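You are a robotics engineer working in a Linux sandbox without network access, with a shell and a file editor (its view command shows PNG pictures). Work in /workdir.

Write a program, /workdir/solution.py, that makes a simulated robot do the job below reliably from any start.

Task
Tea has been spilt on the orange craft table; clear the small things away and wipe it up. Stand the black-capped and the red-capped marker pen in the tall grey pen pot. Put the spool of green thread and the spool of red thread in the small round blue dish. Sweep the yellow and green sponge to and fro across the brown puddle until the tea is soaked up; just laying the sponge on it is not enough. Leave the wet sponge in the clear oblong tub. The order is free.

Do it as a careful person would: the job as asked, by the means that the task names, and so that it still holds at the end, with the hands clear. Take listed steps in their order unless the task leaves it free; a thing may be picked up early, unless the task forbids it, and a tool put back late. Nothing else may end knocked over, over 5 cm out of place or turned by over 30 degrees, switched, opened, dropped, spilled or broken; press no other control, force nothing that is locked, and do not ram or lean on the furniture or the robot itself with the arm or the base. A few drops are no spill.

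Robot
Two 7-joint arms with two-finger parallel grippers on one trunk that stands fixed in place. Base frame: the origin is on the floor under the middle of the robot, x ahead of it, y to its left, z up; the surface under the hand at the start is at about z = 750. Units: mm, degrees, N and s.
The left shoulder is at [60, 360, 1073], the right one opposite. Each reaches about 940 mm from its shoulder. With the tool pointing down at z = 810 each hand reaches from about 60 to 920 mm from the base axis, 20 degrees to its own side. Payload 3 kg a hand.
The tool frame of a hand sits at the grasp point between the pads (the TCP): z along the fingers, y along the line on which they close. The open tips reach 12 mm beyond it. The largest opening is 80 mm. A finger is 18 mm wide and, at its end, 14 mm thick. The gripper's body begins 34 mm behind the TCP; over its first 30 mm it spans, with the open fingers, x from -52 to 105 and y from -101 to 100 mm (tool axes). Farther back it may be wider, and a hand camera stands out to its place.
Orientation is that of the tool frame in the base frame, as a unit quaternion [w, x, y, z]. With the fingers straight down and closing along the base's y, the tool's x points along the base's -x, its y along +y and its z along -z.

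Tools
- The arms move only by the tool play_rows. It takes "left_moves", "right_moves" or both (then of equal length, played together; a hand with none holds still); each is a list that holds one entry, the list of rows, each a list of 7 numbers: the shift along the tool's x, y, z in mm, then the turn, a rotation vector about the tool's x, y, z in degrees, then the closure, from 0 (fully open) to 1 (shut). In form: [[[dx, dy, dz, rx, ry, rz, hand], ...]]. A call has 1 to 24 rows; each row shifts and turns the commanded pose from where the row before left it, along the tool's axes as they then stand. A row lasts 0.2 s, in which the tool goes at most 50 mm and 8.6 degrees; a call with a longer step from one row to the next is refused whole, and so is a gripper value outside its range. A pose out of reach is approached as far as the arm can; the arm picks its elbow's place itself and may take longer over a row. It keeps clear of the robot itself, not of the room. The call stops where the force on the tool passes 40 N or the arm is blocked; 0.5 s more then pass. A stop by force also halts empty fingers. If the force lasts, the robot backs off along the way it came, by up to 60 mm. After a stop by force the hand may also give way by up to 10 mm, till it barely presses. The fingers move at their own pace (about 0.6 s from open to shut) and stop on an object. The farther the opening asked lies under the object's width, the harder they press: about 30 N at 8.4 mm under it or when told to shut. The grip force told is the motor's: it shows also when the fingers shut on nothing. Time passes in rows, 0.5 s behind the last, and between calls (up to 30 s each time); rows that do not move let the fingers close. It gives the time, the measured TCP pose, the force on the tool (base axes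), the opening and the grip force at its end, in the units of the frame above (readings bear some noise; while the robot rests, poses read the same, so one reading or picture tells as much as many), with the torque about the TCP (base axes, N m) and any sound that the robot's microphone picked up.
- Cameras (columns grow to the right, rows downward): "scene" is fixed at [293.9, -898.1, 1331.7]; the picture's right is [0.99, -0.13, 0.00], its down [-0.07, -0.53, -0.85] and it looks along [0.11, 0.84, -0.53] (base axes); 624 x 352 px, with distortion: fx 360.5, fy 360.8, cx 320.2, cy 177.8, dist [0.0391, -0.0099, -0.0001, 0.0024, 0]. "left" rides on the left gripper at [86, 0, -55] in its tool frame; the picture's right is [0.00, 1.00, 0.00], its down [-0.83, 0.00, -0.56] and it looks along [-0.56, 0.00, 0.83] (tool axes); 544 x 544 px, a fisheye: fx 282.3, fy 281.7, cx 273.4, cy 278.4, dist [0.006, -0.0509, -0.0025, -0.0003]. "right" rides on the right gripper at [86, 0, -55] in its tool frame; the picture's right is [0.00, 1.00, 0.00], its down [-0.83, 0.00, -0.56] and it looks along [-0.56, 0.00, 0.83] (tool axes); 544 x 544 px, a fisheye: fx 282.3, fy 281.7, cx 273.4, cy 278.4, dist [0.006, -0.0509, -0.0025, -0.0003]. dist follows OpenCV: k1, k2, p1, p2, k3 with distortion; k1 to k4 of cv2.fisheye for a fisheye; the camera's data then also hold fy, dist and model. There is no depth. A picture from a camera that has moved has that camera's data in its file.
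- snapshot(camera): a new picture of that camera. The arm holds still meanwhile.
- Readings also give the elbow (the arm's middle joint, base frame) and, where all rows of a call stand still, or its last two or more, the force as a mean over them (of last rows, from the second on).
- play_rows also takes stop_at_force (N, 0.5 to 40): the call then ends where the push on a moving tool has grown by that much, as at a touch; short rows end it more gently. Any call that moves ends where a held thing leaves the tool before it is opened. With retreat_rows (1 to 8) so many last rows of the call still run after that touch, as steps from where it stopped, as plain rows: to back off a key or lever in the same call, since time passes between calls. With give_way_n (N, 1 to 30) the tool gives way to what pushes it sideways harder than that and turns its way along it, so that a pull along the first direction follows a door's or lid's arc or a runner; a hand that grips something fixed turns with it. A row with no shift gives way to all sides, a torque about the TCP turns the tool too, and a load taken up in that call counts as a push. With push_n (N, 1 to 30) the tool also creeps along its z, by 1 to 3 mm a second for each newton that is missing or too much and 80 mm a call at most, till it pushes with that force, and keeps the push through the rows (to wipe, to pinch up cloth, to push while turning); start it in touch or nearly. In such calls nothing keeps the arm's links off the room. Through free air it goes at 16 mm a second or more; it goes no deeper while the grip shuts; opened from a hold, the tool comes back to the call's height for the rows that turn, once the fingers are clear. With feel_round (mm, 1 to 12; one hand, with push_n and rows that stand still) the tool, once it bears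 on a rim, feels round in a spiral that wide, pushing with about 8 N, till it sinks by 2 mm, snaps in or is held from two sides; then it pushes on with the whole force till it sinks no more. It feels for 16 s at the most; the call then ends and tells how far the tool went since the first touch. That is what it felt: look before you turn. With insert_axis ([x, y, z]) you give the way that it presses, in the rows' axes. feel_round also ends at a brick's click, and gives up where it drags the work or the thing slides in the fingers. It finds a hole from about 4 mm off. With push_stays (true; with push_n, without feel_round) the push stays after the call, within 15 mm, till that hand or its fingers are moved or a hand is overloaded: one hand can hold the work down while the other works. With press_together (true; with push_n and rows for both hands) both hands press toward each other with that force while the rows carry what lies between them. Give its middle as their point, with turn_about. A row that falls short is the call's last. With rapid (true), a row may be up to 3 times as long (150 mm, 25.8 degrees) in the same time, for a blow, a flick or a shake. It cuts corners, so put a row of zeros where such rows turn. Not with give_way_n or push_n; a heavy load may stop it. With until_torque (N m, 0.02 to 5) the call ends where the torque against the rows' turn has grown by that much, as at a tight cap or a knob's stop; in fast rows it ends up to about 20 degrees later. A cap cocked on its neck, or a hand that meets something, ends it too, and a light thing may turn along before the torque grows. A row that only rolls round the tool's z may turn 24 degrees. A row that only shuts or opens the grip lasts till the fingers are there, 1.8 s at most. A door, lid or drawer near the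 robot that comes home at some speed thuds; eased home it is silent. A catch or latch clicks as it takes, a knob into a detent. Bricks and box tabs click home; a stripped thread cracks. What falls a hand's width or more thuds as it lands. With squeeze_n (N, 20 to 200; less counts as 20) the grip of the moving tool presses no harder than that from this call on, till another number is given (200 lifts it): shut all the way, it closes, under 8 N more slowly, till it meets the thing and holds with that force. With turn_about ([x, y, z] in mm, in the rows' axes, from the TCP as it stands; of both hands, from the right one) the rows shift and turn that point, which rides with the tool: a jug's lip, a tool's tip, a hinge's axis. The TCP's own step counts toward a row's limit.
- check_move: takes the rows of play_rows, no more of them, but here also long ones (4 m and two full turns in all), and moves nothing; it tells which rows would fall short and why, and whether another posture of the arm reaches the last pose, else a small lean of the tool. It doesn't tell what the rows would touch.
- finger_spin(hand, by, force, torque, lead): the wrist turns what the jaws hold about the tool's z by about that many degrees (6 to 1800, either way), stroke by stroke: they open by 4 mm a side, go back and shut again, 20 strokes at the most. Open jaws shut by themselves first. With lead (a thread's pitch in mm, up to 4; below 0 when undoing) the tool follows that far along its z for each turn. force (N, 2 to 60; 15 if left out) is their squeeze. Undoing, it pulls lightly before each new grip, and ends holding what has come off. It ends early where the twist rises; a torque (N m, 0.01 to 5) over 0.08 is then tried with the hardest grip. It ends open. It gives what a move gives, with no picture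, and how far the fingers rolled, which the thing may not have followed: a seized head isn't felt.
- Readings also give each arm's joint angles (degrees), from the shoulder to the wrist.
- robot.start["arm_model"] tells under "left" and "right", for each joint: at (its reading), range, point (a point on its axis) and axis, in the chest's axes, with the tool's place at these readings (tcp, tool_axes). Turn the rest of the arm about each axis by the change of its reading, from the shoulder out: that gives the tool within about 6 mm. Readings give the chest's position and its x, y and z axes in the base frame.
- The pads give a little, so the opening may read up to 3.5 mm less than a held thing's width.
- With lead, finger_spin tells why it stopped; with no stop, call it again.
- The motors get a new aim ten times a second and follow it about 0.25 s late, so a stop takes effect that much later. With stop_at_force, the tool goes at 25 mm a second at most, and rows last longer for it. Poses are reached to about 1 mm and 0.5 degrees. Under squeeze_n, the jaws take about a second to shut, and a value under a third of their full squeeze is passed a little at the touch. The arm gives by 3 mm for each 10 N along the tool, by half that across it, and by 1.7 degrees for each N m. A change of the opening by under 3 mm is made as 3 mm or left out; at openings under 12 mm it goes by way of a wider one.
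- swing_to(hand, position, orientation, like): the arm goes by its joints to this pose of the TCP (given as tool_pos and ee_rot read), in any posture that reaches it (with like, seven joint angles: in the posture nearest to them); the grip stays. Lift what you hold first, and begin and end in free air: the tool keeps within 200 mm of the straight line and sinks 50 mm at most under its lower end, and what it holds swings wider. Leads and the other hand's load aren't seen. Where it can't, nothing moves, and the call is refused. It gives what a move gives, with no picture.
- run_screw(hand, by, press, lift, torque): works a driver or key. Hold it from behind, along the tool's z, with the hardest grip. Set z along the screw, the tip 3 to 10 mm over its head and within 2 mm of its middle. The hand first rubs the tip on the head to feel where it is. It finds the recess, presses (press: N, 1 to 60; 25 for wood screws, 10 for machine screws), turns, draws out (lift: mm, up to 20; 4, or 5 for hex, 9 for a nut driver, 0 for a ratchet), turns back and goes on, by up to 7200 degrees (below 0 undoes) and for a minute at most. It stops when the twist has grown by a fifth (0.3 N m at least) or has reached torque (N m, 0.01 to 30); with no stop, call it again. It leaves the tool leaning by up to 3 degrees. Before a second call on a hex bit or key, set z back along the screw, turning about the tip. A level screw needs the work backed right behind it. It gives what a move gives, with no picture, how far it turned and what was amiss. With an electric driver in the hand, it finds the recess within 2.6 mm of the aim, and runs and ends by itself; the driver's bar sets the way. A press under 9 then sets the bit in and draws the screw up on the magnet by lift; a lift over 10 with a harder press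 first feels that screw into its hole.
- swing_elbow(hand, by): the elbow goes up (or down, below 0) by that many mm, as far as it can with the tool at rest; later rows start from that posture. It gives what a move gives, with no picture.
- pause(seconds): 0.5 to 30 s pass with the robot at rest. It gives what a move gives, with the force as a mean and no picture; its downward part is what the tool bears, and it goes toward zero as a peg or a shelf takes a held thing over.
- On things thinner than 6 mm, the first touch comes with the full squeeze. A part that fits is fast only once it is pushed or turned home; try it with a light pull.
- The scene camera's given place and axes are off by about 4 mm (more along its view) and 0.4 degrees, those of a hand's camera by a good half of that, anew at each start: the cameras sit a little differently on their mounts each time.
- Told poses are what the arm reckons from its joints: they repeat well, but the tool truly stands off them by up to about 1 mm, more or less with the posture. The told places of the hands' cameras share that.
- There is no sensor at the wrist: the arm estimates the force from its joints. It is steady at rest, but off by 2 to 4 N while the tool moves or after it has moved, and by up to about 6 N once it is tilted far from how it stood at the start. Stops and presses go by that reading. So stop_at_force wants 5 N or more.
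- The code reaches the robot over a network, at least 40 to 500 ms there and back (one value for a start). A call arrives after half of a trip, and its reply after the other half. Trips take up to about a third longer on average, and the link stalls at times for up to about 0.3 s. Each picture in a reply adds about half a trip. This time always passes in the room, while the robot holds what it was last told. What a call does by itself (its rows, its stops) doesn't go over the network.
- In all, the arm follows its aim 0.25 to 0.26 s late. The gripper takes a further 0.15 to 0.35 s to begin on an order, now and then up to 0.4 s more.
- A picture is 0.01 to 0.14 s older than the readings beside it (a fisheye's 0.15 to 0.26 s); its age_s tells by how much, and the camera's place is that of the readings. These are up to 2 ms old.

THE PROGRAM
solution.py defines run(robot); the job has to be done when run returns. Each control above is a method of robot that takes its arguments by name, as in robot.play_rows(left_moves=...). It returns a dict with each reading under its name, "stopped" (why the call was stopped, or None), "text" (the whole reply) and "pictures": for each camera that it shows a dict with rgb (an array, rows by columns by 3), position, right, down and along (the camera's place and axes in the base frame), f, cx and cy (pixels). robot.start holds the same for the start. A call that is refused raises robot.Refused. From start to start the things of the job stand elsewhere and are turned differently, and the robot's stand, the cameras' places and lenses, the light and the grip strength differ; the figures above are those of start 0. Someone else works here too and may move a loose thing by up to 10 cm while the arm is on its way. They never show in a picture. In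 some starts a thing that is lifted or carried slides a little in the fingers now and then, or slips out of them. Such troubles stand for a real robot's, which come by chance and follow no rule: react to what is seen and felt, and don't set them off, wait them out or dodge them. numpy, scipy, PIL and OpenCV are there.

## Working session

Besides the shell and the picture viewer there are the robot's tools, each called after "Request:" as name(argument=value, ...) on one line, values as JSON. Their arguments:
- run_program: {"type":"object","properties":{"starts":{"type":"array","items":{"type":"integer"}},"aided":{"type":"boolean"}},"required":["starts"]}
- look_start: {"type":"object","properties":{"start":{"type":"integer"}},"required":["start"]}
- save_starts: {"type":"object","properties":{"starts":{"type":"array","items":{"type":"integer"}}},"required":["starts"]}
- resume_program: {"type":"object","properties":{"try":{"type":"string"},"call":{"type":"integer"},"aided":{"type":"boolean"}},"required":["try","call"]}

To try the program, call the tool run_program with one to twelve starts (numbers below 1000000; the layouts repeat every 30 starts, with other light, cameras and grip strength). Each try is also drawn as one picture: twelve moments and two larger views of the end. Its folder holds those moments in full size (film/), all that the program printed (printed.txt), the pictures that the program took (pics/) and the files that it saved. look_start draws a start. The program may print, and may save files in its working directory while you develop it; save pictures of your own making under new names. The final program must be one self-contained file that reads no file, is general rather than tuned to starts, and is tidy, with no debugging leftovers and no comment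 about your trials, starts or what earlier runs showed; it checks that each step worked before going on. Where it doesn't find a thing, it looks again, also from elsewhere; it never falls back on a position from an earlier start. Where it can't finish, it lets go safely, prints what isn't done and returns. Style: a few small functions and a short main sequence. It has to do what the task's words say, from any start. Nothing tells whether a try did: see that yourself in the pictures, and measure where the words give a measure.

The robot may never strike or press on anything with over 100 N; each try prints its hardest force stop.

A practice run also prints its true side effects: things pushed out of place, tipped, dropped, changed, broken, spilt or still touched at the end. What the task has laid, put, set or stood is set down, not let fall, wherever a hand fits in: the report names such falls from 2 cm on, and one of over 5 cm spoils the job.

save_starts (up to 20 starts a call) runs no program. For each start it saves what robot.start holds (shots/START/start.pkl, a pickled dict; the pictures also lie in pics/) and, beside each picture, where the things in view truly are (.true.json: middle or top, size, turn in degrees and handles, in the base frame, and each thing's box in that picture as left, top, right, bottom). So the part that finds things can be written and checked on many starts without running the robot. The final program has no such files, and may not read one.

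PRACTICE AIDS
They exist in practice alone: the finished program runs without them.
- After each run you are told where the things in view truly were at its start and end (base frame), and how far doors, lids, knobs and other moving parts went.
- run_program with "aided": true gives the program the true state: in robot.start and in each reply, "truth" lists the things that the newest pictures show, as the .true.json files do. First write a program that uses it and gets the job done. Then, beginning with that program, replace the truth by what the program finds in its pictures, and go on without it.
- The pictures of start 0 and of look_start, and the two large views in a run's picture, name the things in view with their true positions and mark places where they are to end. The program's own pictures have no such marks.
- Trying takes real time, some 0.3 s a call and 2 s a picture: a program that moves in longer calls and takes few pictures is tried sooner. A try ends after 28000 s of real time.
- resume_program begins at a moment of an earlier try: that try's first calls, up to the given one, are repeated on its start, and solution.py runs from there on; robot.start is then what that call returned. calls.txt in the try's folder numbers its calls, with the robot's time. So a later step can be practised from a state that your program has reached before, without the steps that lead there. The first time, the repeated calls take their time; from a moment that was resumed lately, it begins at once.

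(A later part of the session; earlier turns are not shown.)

View /workdir/view/scenes0.png

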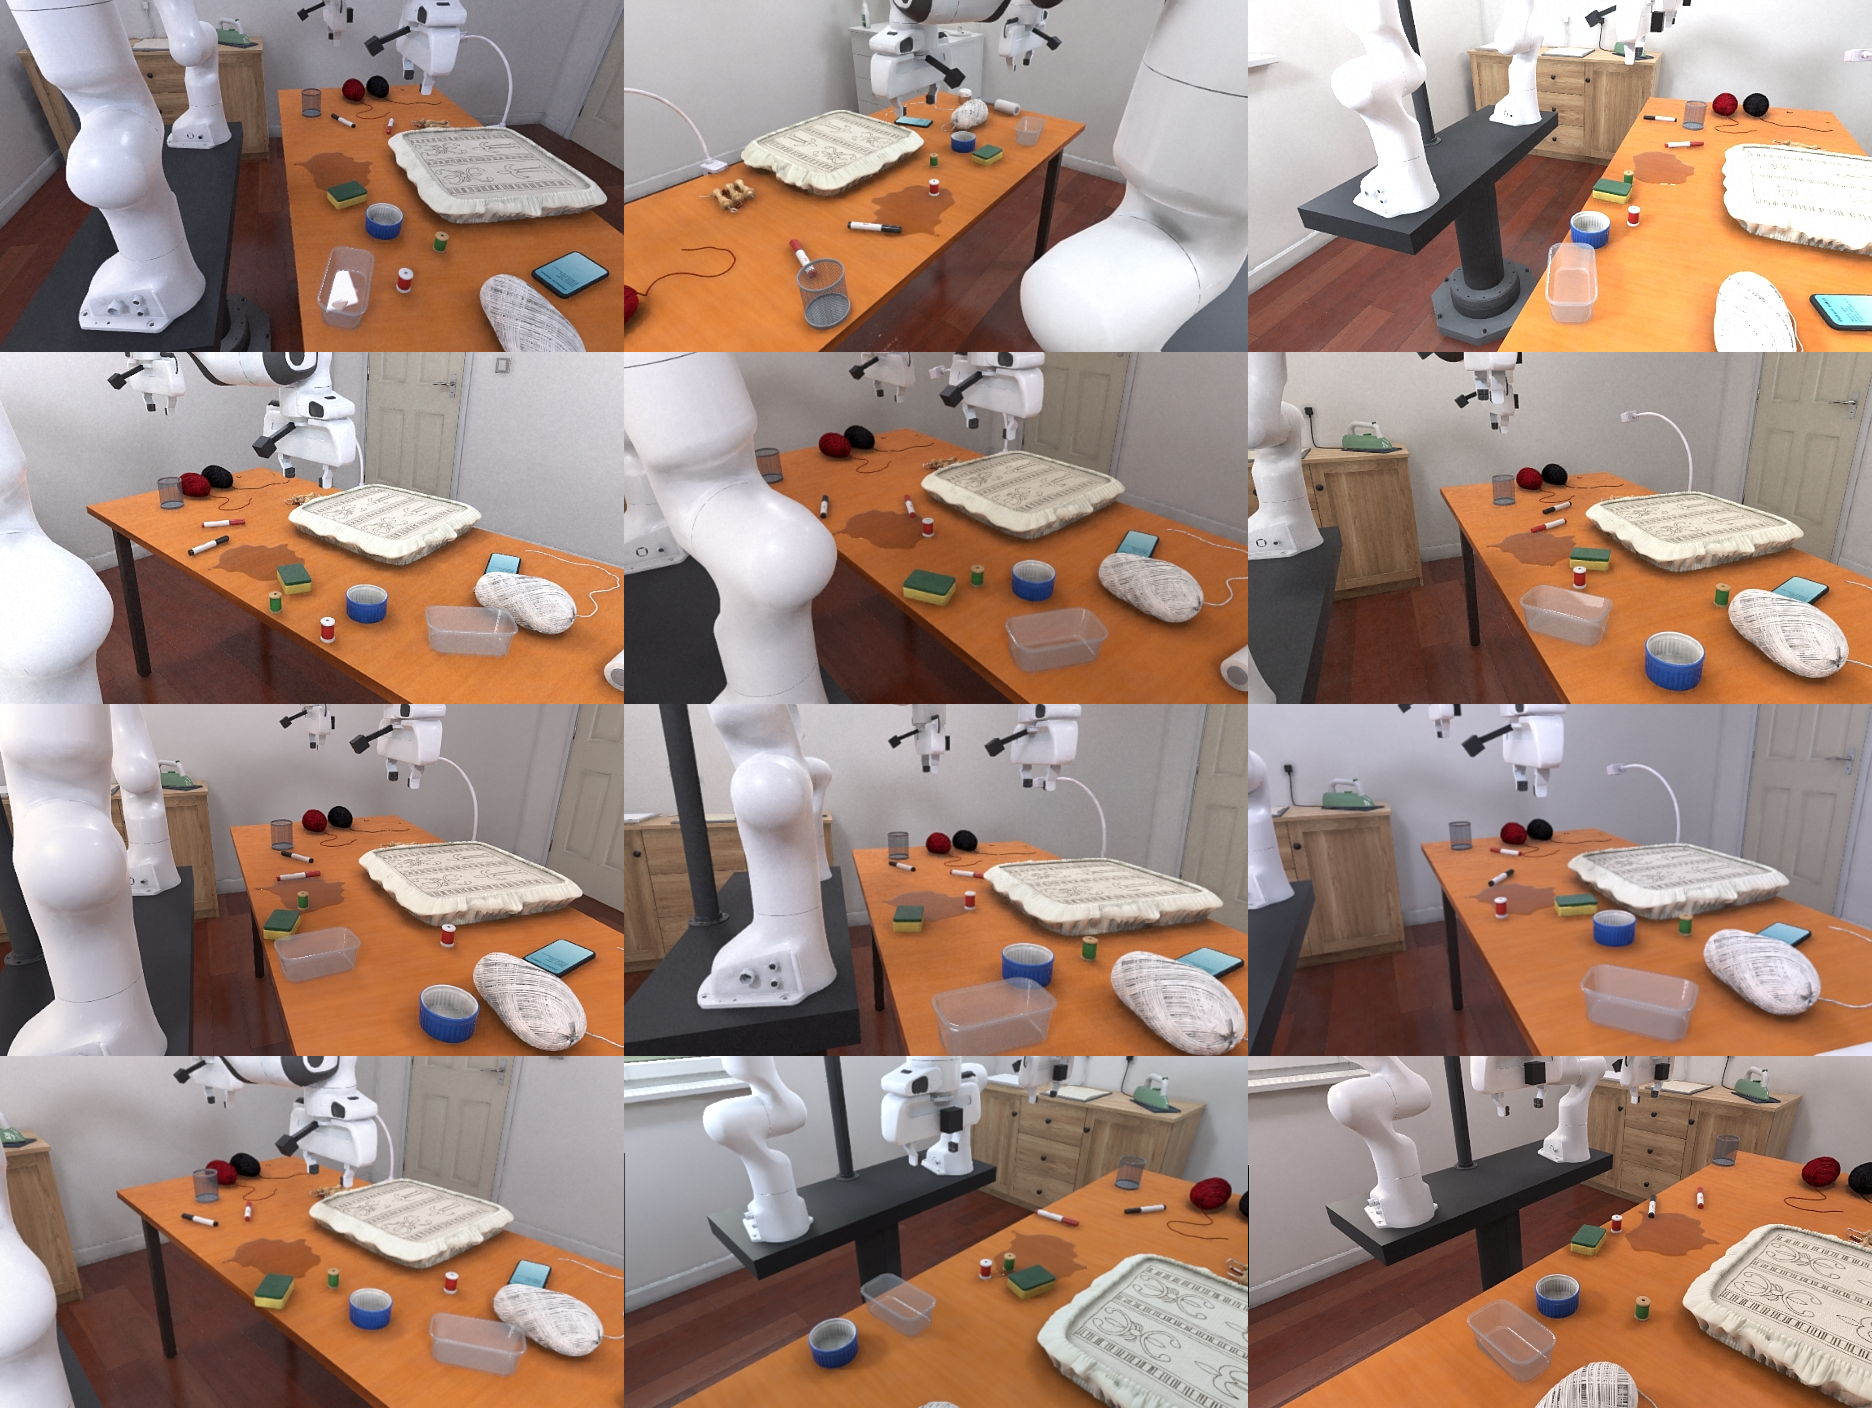

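View /workdir/view/scenes1.png

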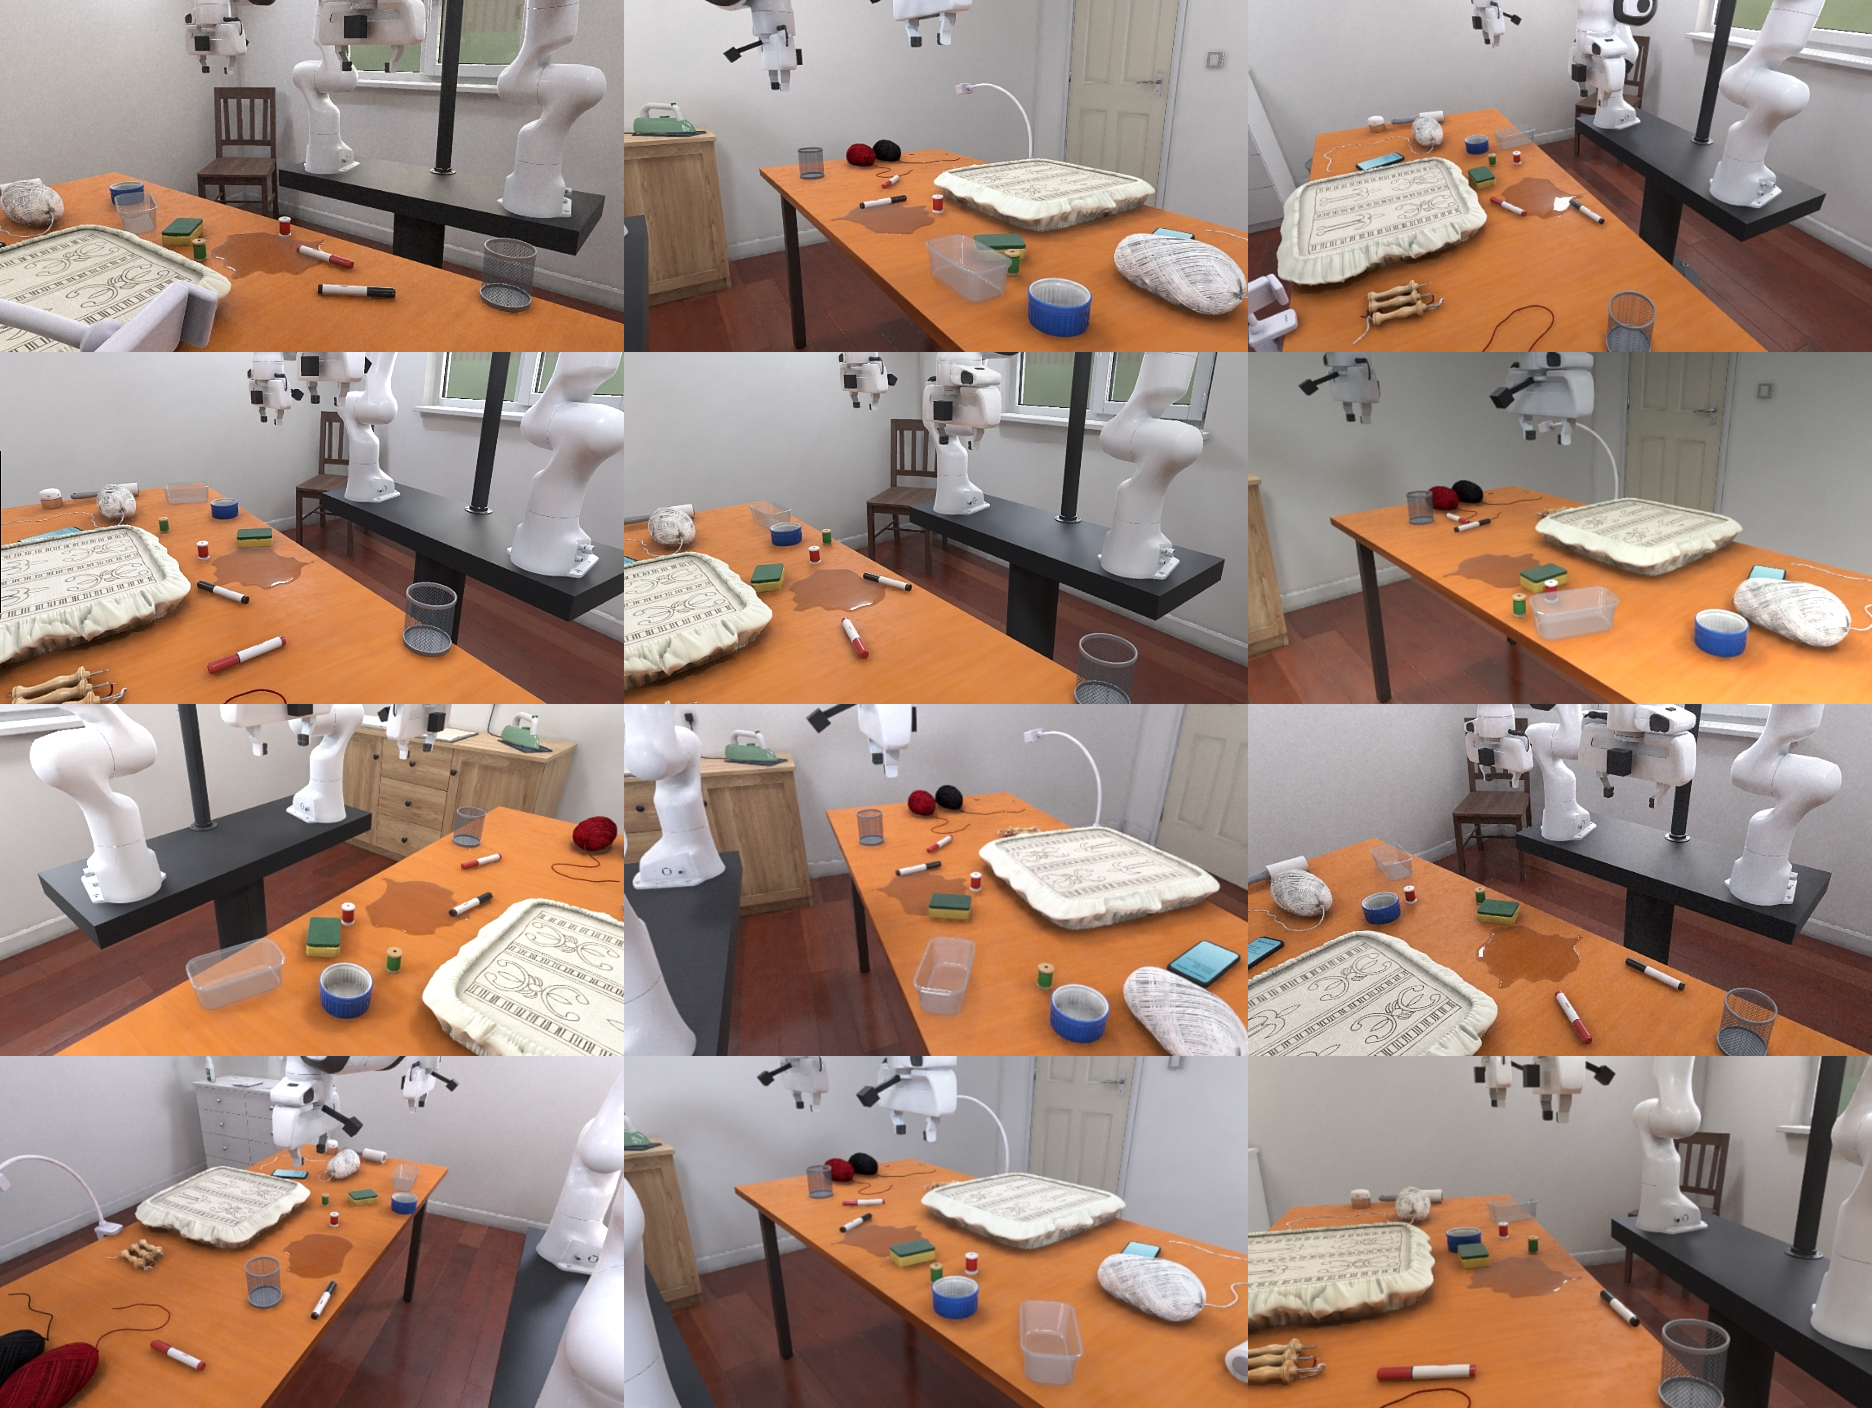

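View /workdir/view/scenes2.png

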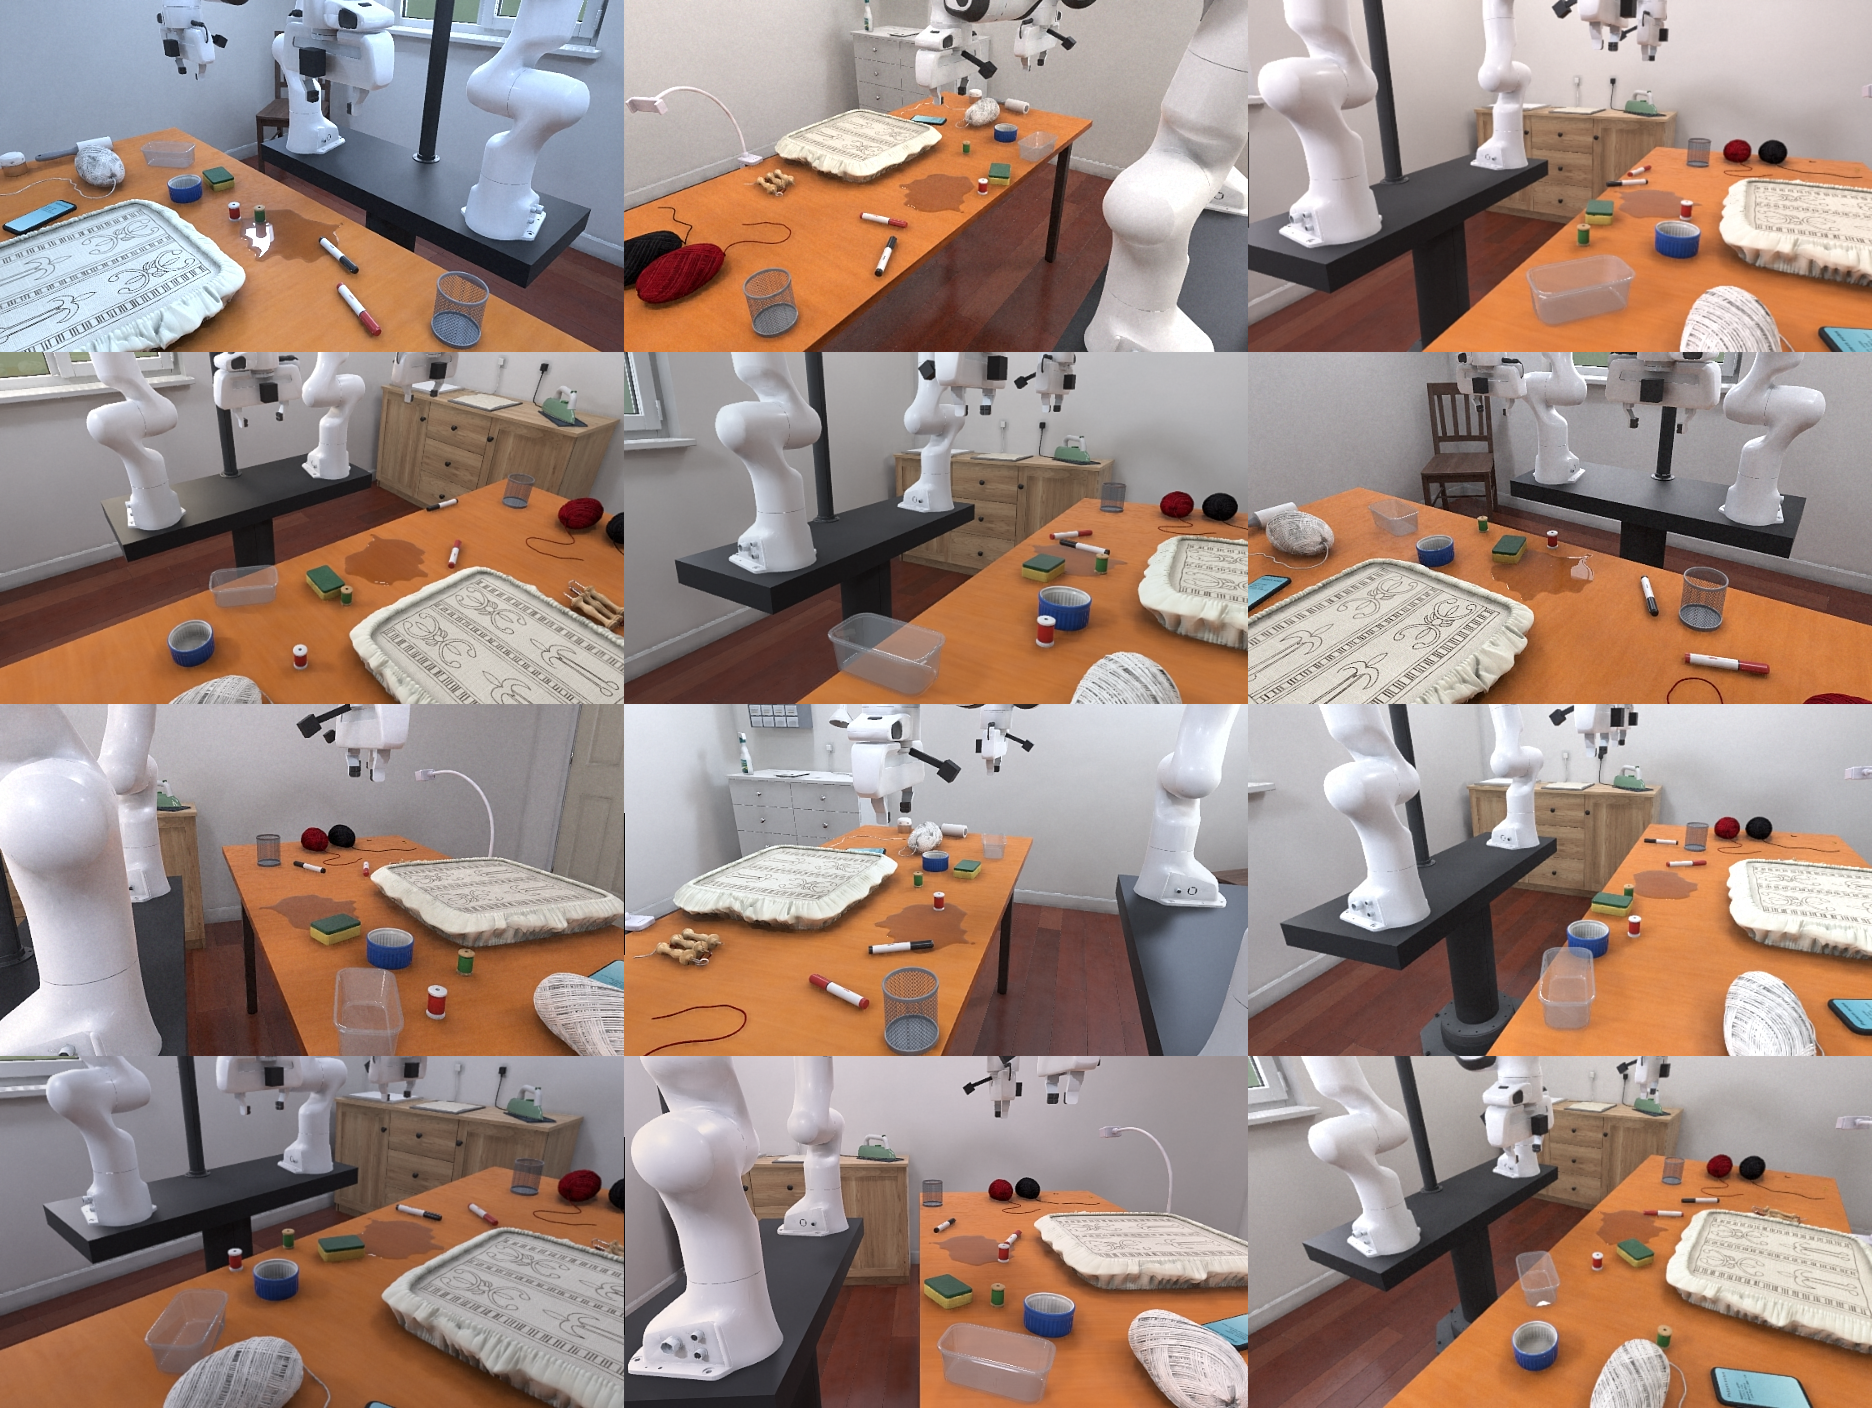

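```bash
cd /workdir; python3 -c "
from PIL import Image
for k in range(3):
    W=Image.new('RGB',(544*4,440*3))
    for i in range(6):
        s=1+k*6+i
        W.paste(Image.open(f'shots/{s}/pics/000_right.png').crop((0,0,544,440)),(1088*(i%2),440*(i//2)))
        W.paste(Image.open(f'shots/{s}/pics/000_left.png').crop((0,0,544,440)),(1088*(i%2)+544,440*(i//2)))
    W.save(f'view/hands{k}.png')
"
cat > dev/table2.py <<'E'
import json,glob,pickle,sys
import numpy as np
for s in range(30):
    th={}
    for c in ['scene','left','right']:
        t=json.load(open(f'shots/{s}/pics/000_{c}.true.json'))
        for x in t['things']:
            th[(x['name'],tuple(x['centre']))]=x
    o=[]
    for k in sorted(th):
        x=th[k]
        if x['name'] in('punch needle',): continue
        o.append('%s(%d,%d%s)'%(x['name'].split()[-1 if x['name'][0]!='d' else 0],x['centre'][0],x['centre'][1],(',%d'%x['yaw']) if x['name'] in('marker pen','plastic tub') else ''))
    print(s,' '.join(o))
E
python3 dev/table2.py
```

```text
0 dish(541,-235) pen(565,419,120) pen(735,345,-113) pot(450,520) tub(411,-430,69) sponge(478,-102) spool(531,-419) spool(648,-322)
1 dish(737,-349) pen(637,184,-152) pen(685,356,-17) pot(523,417) tub(586,-567,-77) sponge(622,-325) spool(626,-40) spool(733,-175)
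2 dish(575,-377) pen(617,503,-177) pen(735,246,25) pot(751,464) tub(593,-557,-71) sponge(578,-173) spool(606,-100) spool(657,-286)
3 dish(676,-315) pen(627,223,6) pen(753,340,-32) pot(734,631) tub(724,-526,130) sponge(652,-108) spool(542,-171) spool(548,-323)
4 dish(603,-336) pen(454,315,61) pen(646,164,63) pot(421,640) tub(479,-491,-25) sponge(428,-211) spool(526,-250) spool(586,0) skein(745,-505)
5 dish(693,-537) pen(757,184,-159) pen(850,350,-153) pot(706,513) tub(586,-361,132) sponge(755,-113) spool(682,-210) spool(910,-398)
6 dish(568,-441) pen(478,257,4) pen(511,437,126) pot(486,580) tub(408,-230,-174) sponge(370,-56) spool(443,48) spool(703,-213)
7 dish(456,-482) frame(795,-130) pen(373,364,119) pen(567,194,-44) pot(389,536) tub(336,-630,6) sponge(301,-179) spool(474,-105) spool(602,-445) skein(595,-655)
8 dish(784,-283) pen(684,220,47) pen(784,530,126) pot(654,691) tub(674,-553,-46) sponge(778,-104) spool(604,-63) spool(931,-325)
9 dish(669,-356) pen(623,339,112) pen(777,307,57) pot(734,509) tub(726,-565,123) sponge(562,-161) spool(693,-211) spool(890,-393)
10 dish(604,-510) pen(595,259,8) pen(753,502,-120) pot(622,655) tub(610,-359,6) sponge(742,-70) spool(640,-115) spool(662,-52)
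11 dish(668,-366) pen(567,151,120) pen(643,303,118) pot(552,665) tub(702,-517,178) sponge(563,-141) spool(570,-34) spool(816,-282)
12 dish(718,-558) pen(684,123,91) pen(761,255,122) pot(613,463) tub(805,-366,-116) sponge(788,-205) spool(635,-30) spool(838,-81)
13 dish(676,-468) pen(710,205,1) pen(826,404,-135) pot(643,642) tub(630,-300,90) sponge(757,-231) spool(722,-312) spool(801,73)
14 dish(694,-327) pen(539,251,-78) pen(730,121,-64) pot(691,662) tub(542,-315,6) sponge(751,-74) spool(598,-148) spool(682,-174)
15 dish(600,-411) pen(799,93,-64) pen(839,316,2) pot(559,448) tub(655,-641,158) sponge(618,-136) spool(771,-115) spool(807,-362)
16 dish(689,-389) pen(624,54,-71) pen(811,224,76) pot(602,622) tub(663,-578,-85) sponge(840,-132) spool(606,-293) spool(697,-183)
17 dish(803,-501) pen(864,406,6) pen(864,506,-90) pot(774,582) tub(653,-286,-24) sponge(744,-89) spool(609,-175) spool(699,-167)
18 dish(713,-293) pen(640,358,-108) pen(727,134,79) pot(541,465) tub(557,-400,-109) sponge(575,-199) spool(562,-109) spool(725,-170)
19 dish(714,-533) pen(647,129,8) pen(762,286,-140) pot(568,402) tub(544,-379,59) sponge(649,-118) spool(715,-431) spool(751,-29)
20 dish(793,-351) pen(570,319,-91) pen(777,260,63) pot(642,531) tub(628,-556,76) sponge(612,-110) spool(592,-201) spool(705,-357)
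21 dish(557,-399) pen(557,183,-82) pen(736,481,2) pot(692,243) tub(625,-612,97) sponge(710,-389) spool(717,-174) spool(815,-293)
22 dish(594,-340) pen(671,195,26) pen(781,354,151) pot(718,538) tub(609,-553,44) sponge(662,-97) spool(629,-235) spool(723,-240)
23 dish(671,-280) pen(436,188,-87) pen(784,304,-14) pot(456,464) tub(488,-546,-164) sponge(662,-168) spool(508,-189) spool(555,-349)
24 dish(565,-287) pen(460,199,79) pen(550,340,73) pot(459,488) tub(495,-525,-52) sponge(458,-294) spool(496,-37) spool(534,-92) skein(695,-555)
25 dish(722,-394) pen(581,432,-62) pen(691,327,-165) pot(619,703) tub(556,-323,86) sponge(571,-83) spool(565,30) spool(767,-188)
26 dish(781,-174) pen(564,236,-142) pen(566,401,73) pot(736,601) tub(677,-446,44) sponge(579,-67) spool(598,-229) spool(774,16)
27 dish(698,-462) pen(545,481,-94) pen(771,276,122) pot(671,710) tub(602,-296,-115) sponge(680,-112) spool(758,-104) spool(855,-296)
28 dish(753,-334) pen(629,190,49) pen(688,89,166) pot(662,611) tub(582,-624,-179) sponge(652,-136) spool(751,-430) spool(762,-60)
29 dish(762,-261) pen(655,262,31) pen(785,452,109) pot(672,377) tub(687,-500,-102) sponge(649,-117) spool(559,-45) spool(578,-267)
```

View /workdir/view/hands0.png

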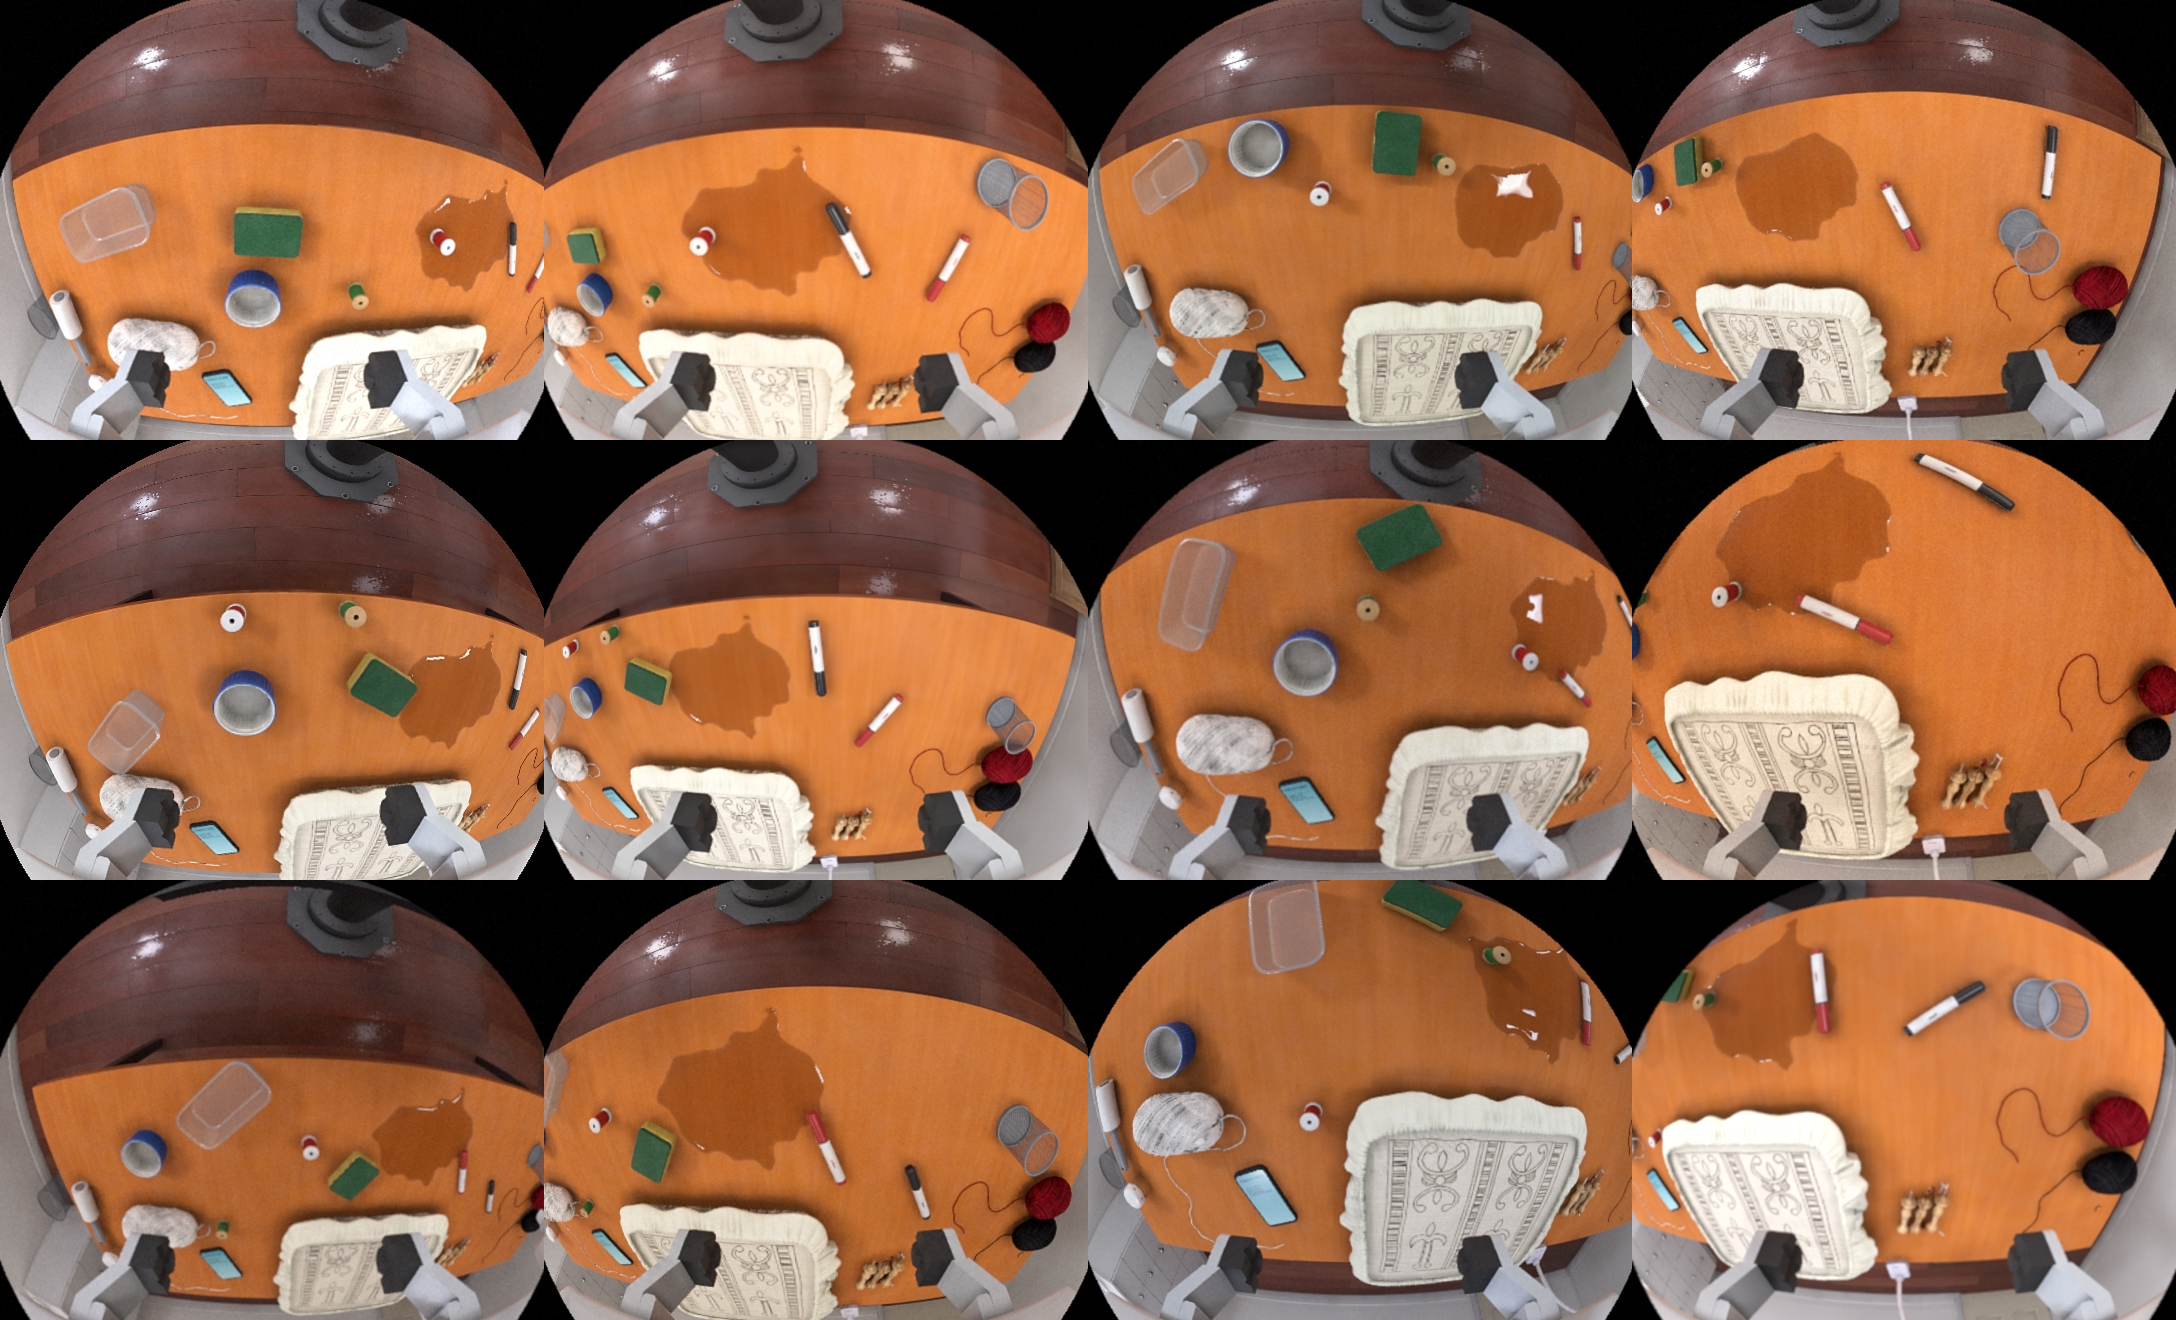

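```bash
cd /workdir; cat > dev/lib0.py <<'E'
import numpy as np, pickle, time
from scipy.spatial.transform import Rotation as Rot
def pose(r,h):
    q=r[h+'_ee_rot']; return np.array(r[h+'_tool_pos'],float), Rot.from_quat([q[1],q[2],q[3],q[0]]).as_matrix()
DOWN=np.diag([-1.,1,-1])
def ori(yaw,tilt=0):
    return Rot.from_euler('z',yaw,degrees=True).as_matrix()@Rot.from_euler('y',-tilt,degrees=True).as_matrix()@DOWN
def rows_to(p0,R0,p1,R1,g,step=45,ang=8):
    rv=Rot.from_matrix(R0.T@R1).as_rotvec(degrees=True)
    n=int(max(1,np.ceil(np.linalg.norm(p1-p0)/step),np.ceil(np.linalg.norm(rv)/ang)))
    out=[];R=R0
    for i in range(n):
        out.append([*map(float,R.T@(p1-p0)/n),*map(float,rv/n),g])
        R=R@Rot.from_rotvec(rv/n,degrees=True).as_matrix()
    return out
class A:
    def __init__(s,robot): s.robot=robot; s.r=robot.start; s.g={'left':0.,'right':0.}; s.n=0
    def go(s,h,p,R,step=45,**kw):
        p0,R0=pose(s.r,h)
        rows=rows_to(p0,R0,np.array(p,float),R,s.g[h],step)
        for i in range(0,len(rows),24):
            s.r=s.robot.play_rows(**{h+'_moves':[rows[i:i+24]]},**kw)
            if s.r['stopped']: print('STOP',s.r['stopped']); break
        p1,R1=pose(s.r,h)
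        print(h,'->',np.round(p),'err',np.round(p1-p,1),round(Rot.from_matrix(R1.T@R).magnitude()*57.3,1),'F',s.r[h+'_ft_force'],'w',s.r[h+'_width'],s.r[h+'_finger_force'],'t',s.r['clock'],list(s.r['pictures']))
        return s.r
    def grip(s,h,w,**kw):
        s.g[h]=float(1-w/80)
        s.r=s.robot.play_rows(**{h+'_moves':[[[0,0,0,0,0,0,s.g[h]]]]},**kw)
        print(h,'grip',w,'->',s.r[h+'_width'],s.r[h+'_finger_force'],s.r['stopped'])
    def snap(s,c,name):
        s.r=s.robot.snapshot(camera=c)
        pickle.dump(s.r,open(name+'.pkl','wb'))
        return s.r
E
cat > dev/exp1.py <<'E'
def run(robot):
    a=A(robot)
    print(robot.start['truth'])
    r=a.go('right',[560,-250,1000],ori(0))
    print(r['text']); print(r.keys())
    r=a.snap('right','r1'); print(r['text']); print(r.keys())
    c=robot.check_move(right_moves=[[[-400,0,0,0,0,0,0],[0,0,0,0,0,170,0]]])
    print(c)
    c=robot.check_move(right_moves=[[[-100,0,0,0,0,0,0]]])
    print(c)
    a.go('right',[541,-235,900],ori(0)); a.snap('right','dish')
    a.go('right',[440,-430,920],ori(0)); a.snap('right','tub')
    a.go('right',[531,-419,860],ori(0)); a.snap('right','red')
    a.go('right',[648,-322,880],ori(0)); a.snap('right','green')
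    a.go('right',[478,-102,880],ori(0)); a.snap('right','sponge')
    a.go('right',[500,-100,1100],ori(0))
    a.go('left',[470,520,1000],ori(0)); a.snap('left','pot')
    a.go('left',[565,419,900],ori(0)); a.snap('left','pen')
    a.go('left',[500,200,1000],ori(90))
    a.go('left',[500,240,1020],ori(-90,50)); a.snap('left','hand1')
    a.go('right',[500,-100,1100],ori(90)); a.snap('left','hand2')
    a.grip('right',30); a.snap('left','hand3'); a.snap('right','hand4')
E
cat dev/lib0.py dev/exp1.py > solution.py
```

```text
(no output)
```

Request:
run_program(starts=[0], aided=true)

```text
start 0: the program crashed; ended at 3 s after 4 calls; force stops 0; side effects: none; picture: runs/003_start0/film.png
truly, at the start (base frame, mm): marker pen middle [565.0, 419.0, 759.0], turned 120.0 degrees; pen pot middle [450.0, 520.0, 799.0], turned -155.0 degrees; marker pen middle [735.0, 345.0, 759.0], turned -113.0 degrees; thread spool middle [648.0, -322.0, 771.0], turned 12.0 degrees; dish for yarn ends middle [541.0, -235.0, 773.0], turned -80.0 degrees; thread spool middle [531.0, -419.0, 771.0], turned -148.0 degrees; sponge middle [478.0, -102.0, 766.0]; plastic tub middle [411.0, -430.0, 780.0], turned 69.0 degrees
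truly, at the end (base frame, mm): marker pen middle [565.0, 419.0, 759.0], turned 120.0 degrees; pen pot middle [450.0, 520.0, 799.0], turned -155.0 degrees; marker pen middle [735.0, 345.0, 759.0], turned -113.0 degrees; thread spool middle [648.0, -322.0, 771.0], turned 12.0 degrees; dish for yarn ends middle [541.0, -235.0, 773.0], turned -80.0 degrees; thread spool middle [531.0, -419.0, 771.0], turned -148.0 degrees; sponge middle [478.0, -102.0, 766.0]; plastic tub middle [411.0, -430.0, 780.0], turned 69.0 degrees; yarn skein middle [695.0, -555.0, 798.0], turned 90.0 degrees; phone middle [886.0, -425.0, 755.0], turned 109.0 degrees
re': [695.0, -555.0, 798.0], 'size': [196.0, 103.0, 96.0], 'yaw': 90.0, 'tilt': 0, 'foot_top_z': [750.0, 846.0]}, {'name': 'phone', 'centre': [886.0, -425.0, 755.0], 'size': [76.0, 152.0, 10.0], 'yaw': 109.0, 'tilt': 0, 'foot_top_z': [750.0, 760.0]}], 'pictures': {}}
{'stopped': None, 'text': 'every row is in reach', 'every row is in reach': '', 'truth': [{'name': 'marker pen', 'centre': [565.0, 419.0, 759.0], 'size': [135.0, 20.0, 18.0], 'yaw': 120.0, 'tilt': 0, 'foot_top_z': [750.0, 768.0]}, {'name': 'pen pot', 'centre': [450.0, 520.0, 799.0], 'size': [80.0, 80.0, 98.0], 'yaw': -155.0, 'tilt': 0, 'foot_top_z': [750.0, 848.0]}, {'name': 'marker pen', 'centre': [735.0, 345.0, 759.0], 'size': [135.0, 20.0, 18.0], 'yaw': -113.0, 'tilt': 0, 'foot_top_z': [750.0, 768.0]}, {'name': 'thread spool', 'centre': [648.0, -322.0, 771.0], 'size': [28.0, 28.0, 43.0], 'yaw': 12.0, 'tilt': 0, 'foot_top_z': [750.0, 793.0]}, {'name': 'dish for yarn ends', 'centre': [541.0, -235.0, 773.0], 'size': [90.0, 88.0, 46.0], 'yaw': -80.0, 'tilt': 0, 'foot_top_z': [750.0, 796.0]}, {'name': 'thread spool', 'centre': [531.0, -419.0, 771.0], 'size': [28.0, 28.0,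 43.0], 'yaw': -148.0, 'tilt': 0, 'foot_top_z': [750.0, 793.0]}, {'name': 'sponge', 'centre': [478.0, -102.0, 766.0], 'corners': [[426.0, -89.0, 779.0], [446.0, -145.0, 767.0], [530.0, -115.0, 779.0], [510.0, -58.0, 767.0]], 'top_z': 782.0}, {'name': 'plastic tub', 'centre': [411.0, -430.0, 780.0], 'size': [162.0, 90.0, 61.0], 'yaw': 69.0, 'tilt': 0, 'foot_top_z': [750.0, 811.0]}, {'name': 'yarn skein', 'centre': [695.0, -555.0, 798.0], 'size': [196.0, 103.0, 96.0], 'yaw': 90.0, 'tilt': 0, 'foot_top_z': [750.0, 846.0]}, {'name': 'phone', 'centre': [886.0, -425.0, 755.0], 'size': [76.0, 152.0, 10.0], 'yaw': 109.0, 'tilt': 0, 'foot_top_z': [750.0, 760.0]}], 'pictures': {}}
Traceback (most recent call last):
  File "solution.py", line 45, in run
    a.go('right',[541,-235,900],ori(0)); a.snap('right','dish')
    ~~~~^^^^^^^^^^^^^^^^^^^^^^^^^^^^^^^
  File "solution.py", line 19, in go
    p0,R0=pose(s.r,h)
          ~~~~^^^^^^^
  File "solution.py", line 4, in pose
    q=r[h+'_ee_rot']; return np.array(r[h+'_tool_pos'],float), Rot.from_quat([q[1],q[2],q[3],q[0]]).as_matrix()
      ~^^^^^^^^^^^^^
KeyError: 'right_ee_rot'
```

```bash
cd /workdir; ls runs/003_start0 runs/003_start0/*/; cat runs/003_start0/calls.txt; cut -c1-900 runs/003_start0/printed.txt | tail -n +2 | head -50
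```

```text
runs/003_start0:
calls.txt
film
film.png
pics
printed.txt
r1.pkl
solution.py

runs/003_start0/film/:
00_0s.png
01_0s.png
02_0s.png
03_0s.png
04_0s.png
05_0s.png
06_3s.png
07_3s.png
08_3s.png
09_3s.png
10_3s.png
11_3s.png

runs/003_start0/pics/:
000_left.json
000_left.png
000_right.json
000_right.png
000_scene.json
000_scene.png
002_right.json
002_right.png
1 1.3 s play_rows
2 1.8 s snapshot
3 2.4 s check_move
4 2.8 s check_move
right -> [ 560 -250 1000] err [ 0.2 -0.6 -0.1] 0.2 F [-0.5, 2.2, -0.5] w 79.9 0.0 t 1.3 []
clock: 1.3
left_tool_pos: [486.3, 236.8, 1104.3]
left_ee_rot: [-0.001, -0.001, 1.0, 0.0]
left_ft_force: [-1.3, -1.0, 0.1]
left_wrist_torque: [-0.01, -0.11, -0.02]
left_width: 79.9
left_finger_force: 0.0
left_joint angles: [6.7, -19.6, 8.6, 134.3, 3.2, 65.2, 13.5]
left_elbow: [29.9, 351.2, 1397.8]
right_tool_pos: [560.2, -250.6, 999.9]
right_ee_rot: [0.001, 0.0, 1.0, 0.001]
right_ft_force: [-0.5, 2.2, -0.5]
right_wrist_torque: [-0.21, -0.02, 0.19]
right_width: 79.9
right_finger_force: 0.0
right_joint angles: [7.6, -1.1, 4.7, 131.1, 0.2, 49.9, 12.1]
right_elbow: [135.0, -343.2, 1390.1]
right joints allow a turn about the tool's z of: [100.0, -220.0]
chest position: [-0.2, 0.0, 1073.0]
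chest axes: [[1.0, 0.0, 0.0003], [0.0, 1.0, 0.0], [-0.0003, 0.0, 1.0]]
dict_keys(['stopped', 'text', 'clock', 'left_tool_pos', 'left_ee_rot', 'left_ft_force', 'left_wrist_torque', 'left_width', 'left_finger_force', 'left_joint angles', 'left_elbow', 'right_tool_pos', 'right_ee_rot', 'right_ft_force', 'right_wrist_torque', 'right_width', 'right_finger_force', 'right_joint angles', 'right_elbow', "right joints allow a turn about the tool's z of", 'chest position', 'chest axes', 'truth', 'pictures'])
taken
dict_keys(['stopped', 'text', 'taken', 'truth', 'pictures'])
{'stopped': None, 'text': 'right hand would fall short: row 1, 2 (row 1: the arm is stretched; short by 112.0 mm and 0.0 degrees; no clear posture reaches the last pose from here)', 'right hand would fall short': 'row 1, 2 (row 1: the arm is stretched; short by 112.0 mm and 0.0 degrees; no clear posture reaches the last pose from here)', 'truth': [{'name': 'marker pen', 'centre': [565.0, 419.0, 759.0], 'size': [135.0, 20.0, 18.0], 'yaw': 120.0, 'tilt': 0, 'foot_top_z': [750.0, 768.0]}, {'name': 'pen pot', 'centre': [450.0, 520.0, 799.0], 'size': [80.0, 80.0, 98.0], 'yaw': -155.0, 'tilt': 0, 'foot_top_z': [750.0, 848.0]}, {'name': 'marker pen', 'centre': [735.0, 345.0, 759.0], 'size': [135.0, 20.0, 18.0], 'yaw': -113.0, 'tilt': 0, 'foot_top_z': [750.0, 768.0]}, {'name': 'thread spool', 'centre': [648.0, -322.0, 771.0], 'size': [28.0, 28.0, 43.0], 'yaw': 12.0, 'tilt': 0, 'foot_top_z': [750
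{'stopped': None, 'text': 'every row is in reach', 'every row is in reach': '', 'truth': [{'name': 'marker pen', 'centre': [565.0, 419.0, 759.0], 'size': [135.0, 20.0, 18.0], 'yaw': 120.0, 'tilt': 0, 'foot_top_z': [750.0, 768.0]}, {'name': 'pen pot', 'centre': [450.0, 520.0, 799.0], 'size': [80.0, 80.0, 98.0], 'yaw': -155.0, 'tilt': 0, 'foot_top_z': [750.0, 848.0]}, {'name': 'marker pen', 'centre': [735.0, 345.0, 759.0], 'size': [135.0, 20.0, 18.0], 'yaw': -113.0, 'tilt': 0, 'foot_top_z': [750.0, 768.0]}, {'name': 'thread spool', 'centre': [648.0, -322.0, 771.0], 'size': [28.0, 28.0, 43.0], 'yaw': 12.0, 'tilt': 0, 'foot_top_z': [750.0, 793.0]}, {'name': 'dish for yarn ends', 'centre': [541.0, -235.0, 773.0], 'size': [90.0, 88.0, 46.0], 'yaw': -80.0, 'tilt': 0, 'foot_top_z': [750.0, 796.0]}, {'name': 'thread spool', 'centre': [531.0, -419.0, 771.0], 'size': [28.0, 28.0, 43.0], 'yaw': -148
Traceback (most recent call last):
  File "solution.py", line 45, in run
    a.go('right',[541,-235,900],ori(0)); a.snap('right','dish')
    ~~~~^^^^^^^^^^^^^^^^^^^^^^^^^^^^^^^
  File "solution.py", line 19, in go
    p0,R0=pose(s.r,h)
          ~~~~^^^^^^^
  File "solution.py", line 4, in pose
    q=r[h+'_ee_rot']; return np.array(r[h+'_tool_pos'],float), Rot.from_quat([q[1],q[2],q[3],q[0]]).as_matrix()
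      ~^^^^^^^^^^^^^
KeyError: 'right_ee_rot'
```

```bash
cd /workdir; python3 - <<'E'
s=open('dev/lib0.py').read()
s=s.replace("""        s.r=s.robot.snapshot(camera=c)
        pickle.dump(s.r,open(name+'.pkl','wb'))
        return s.r""","""        r=s.robot.snapshot(camera=c)
        s.truth=r.get('truth')
        pickle.dump({**s.r,**r},open(name+'.pkl','wb'))
        return r""")
open('dev/lib0.py','w').write(s)
s=open('dev/exp1.py').read()
L=[l for l in s.split('\n') if 'print' not in l and 'check_move' not in l]
open('dev/exp1.py','w').write('\n'.join(L))
E
cat dev/lib0.py dev/exp1.py > solution.py
```

```text
(no output)
```

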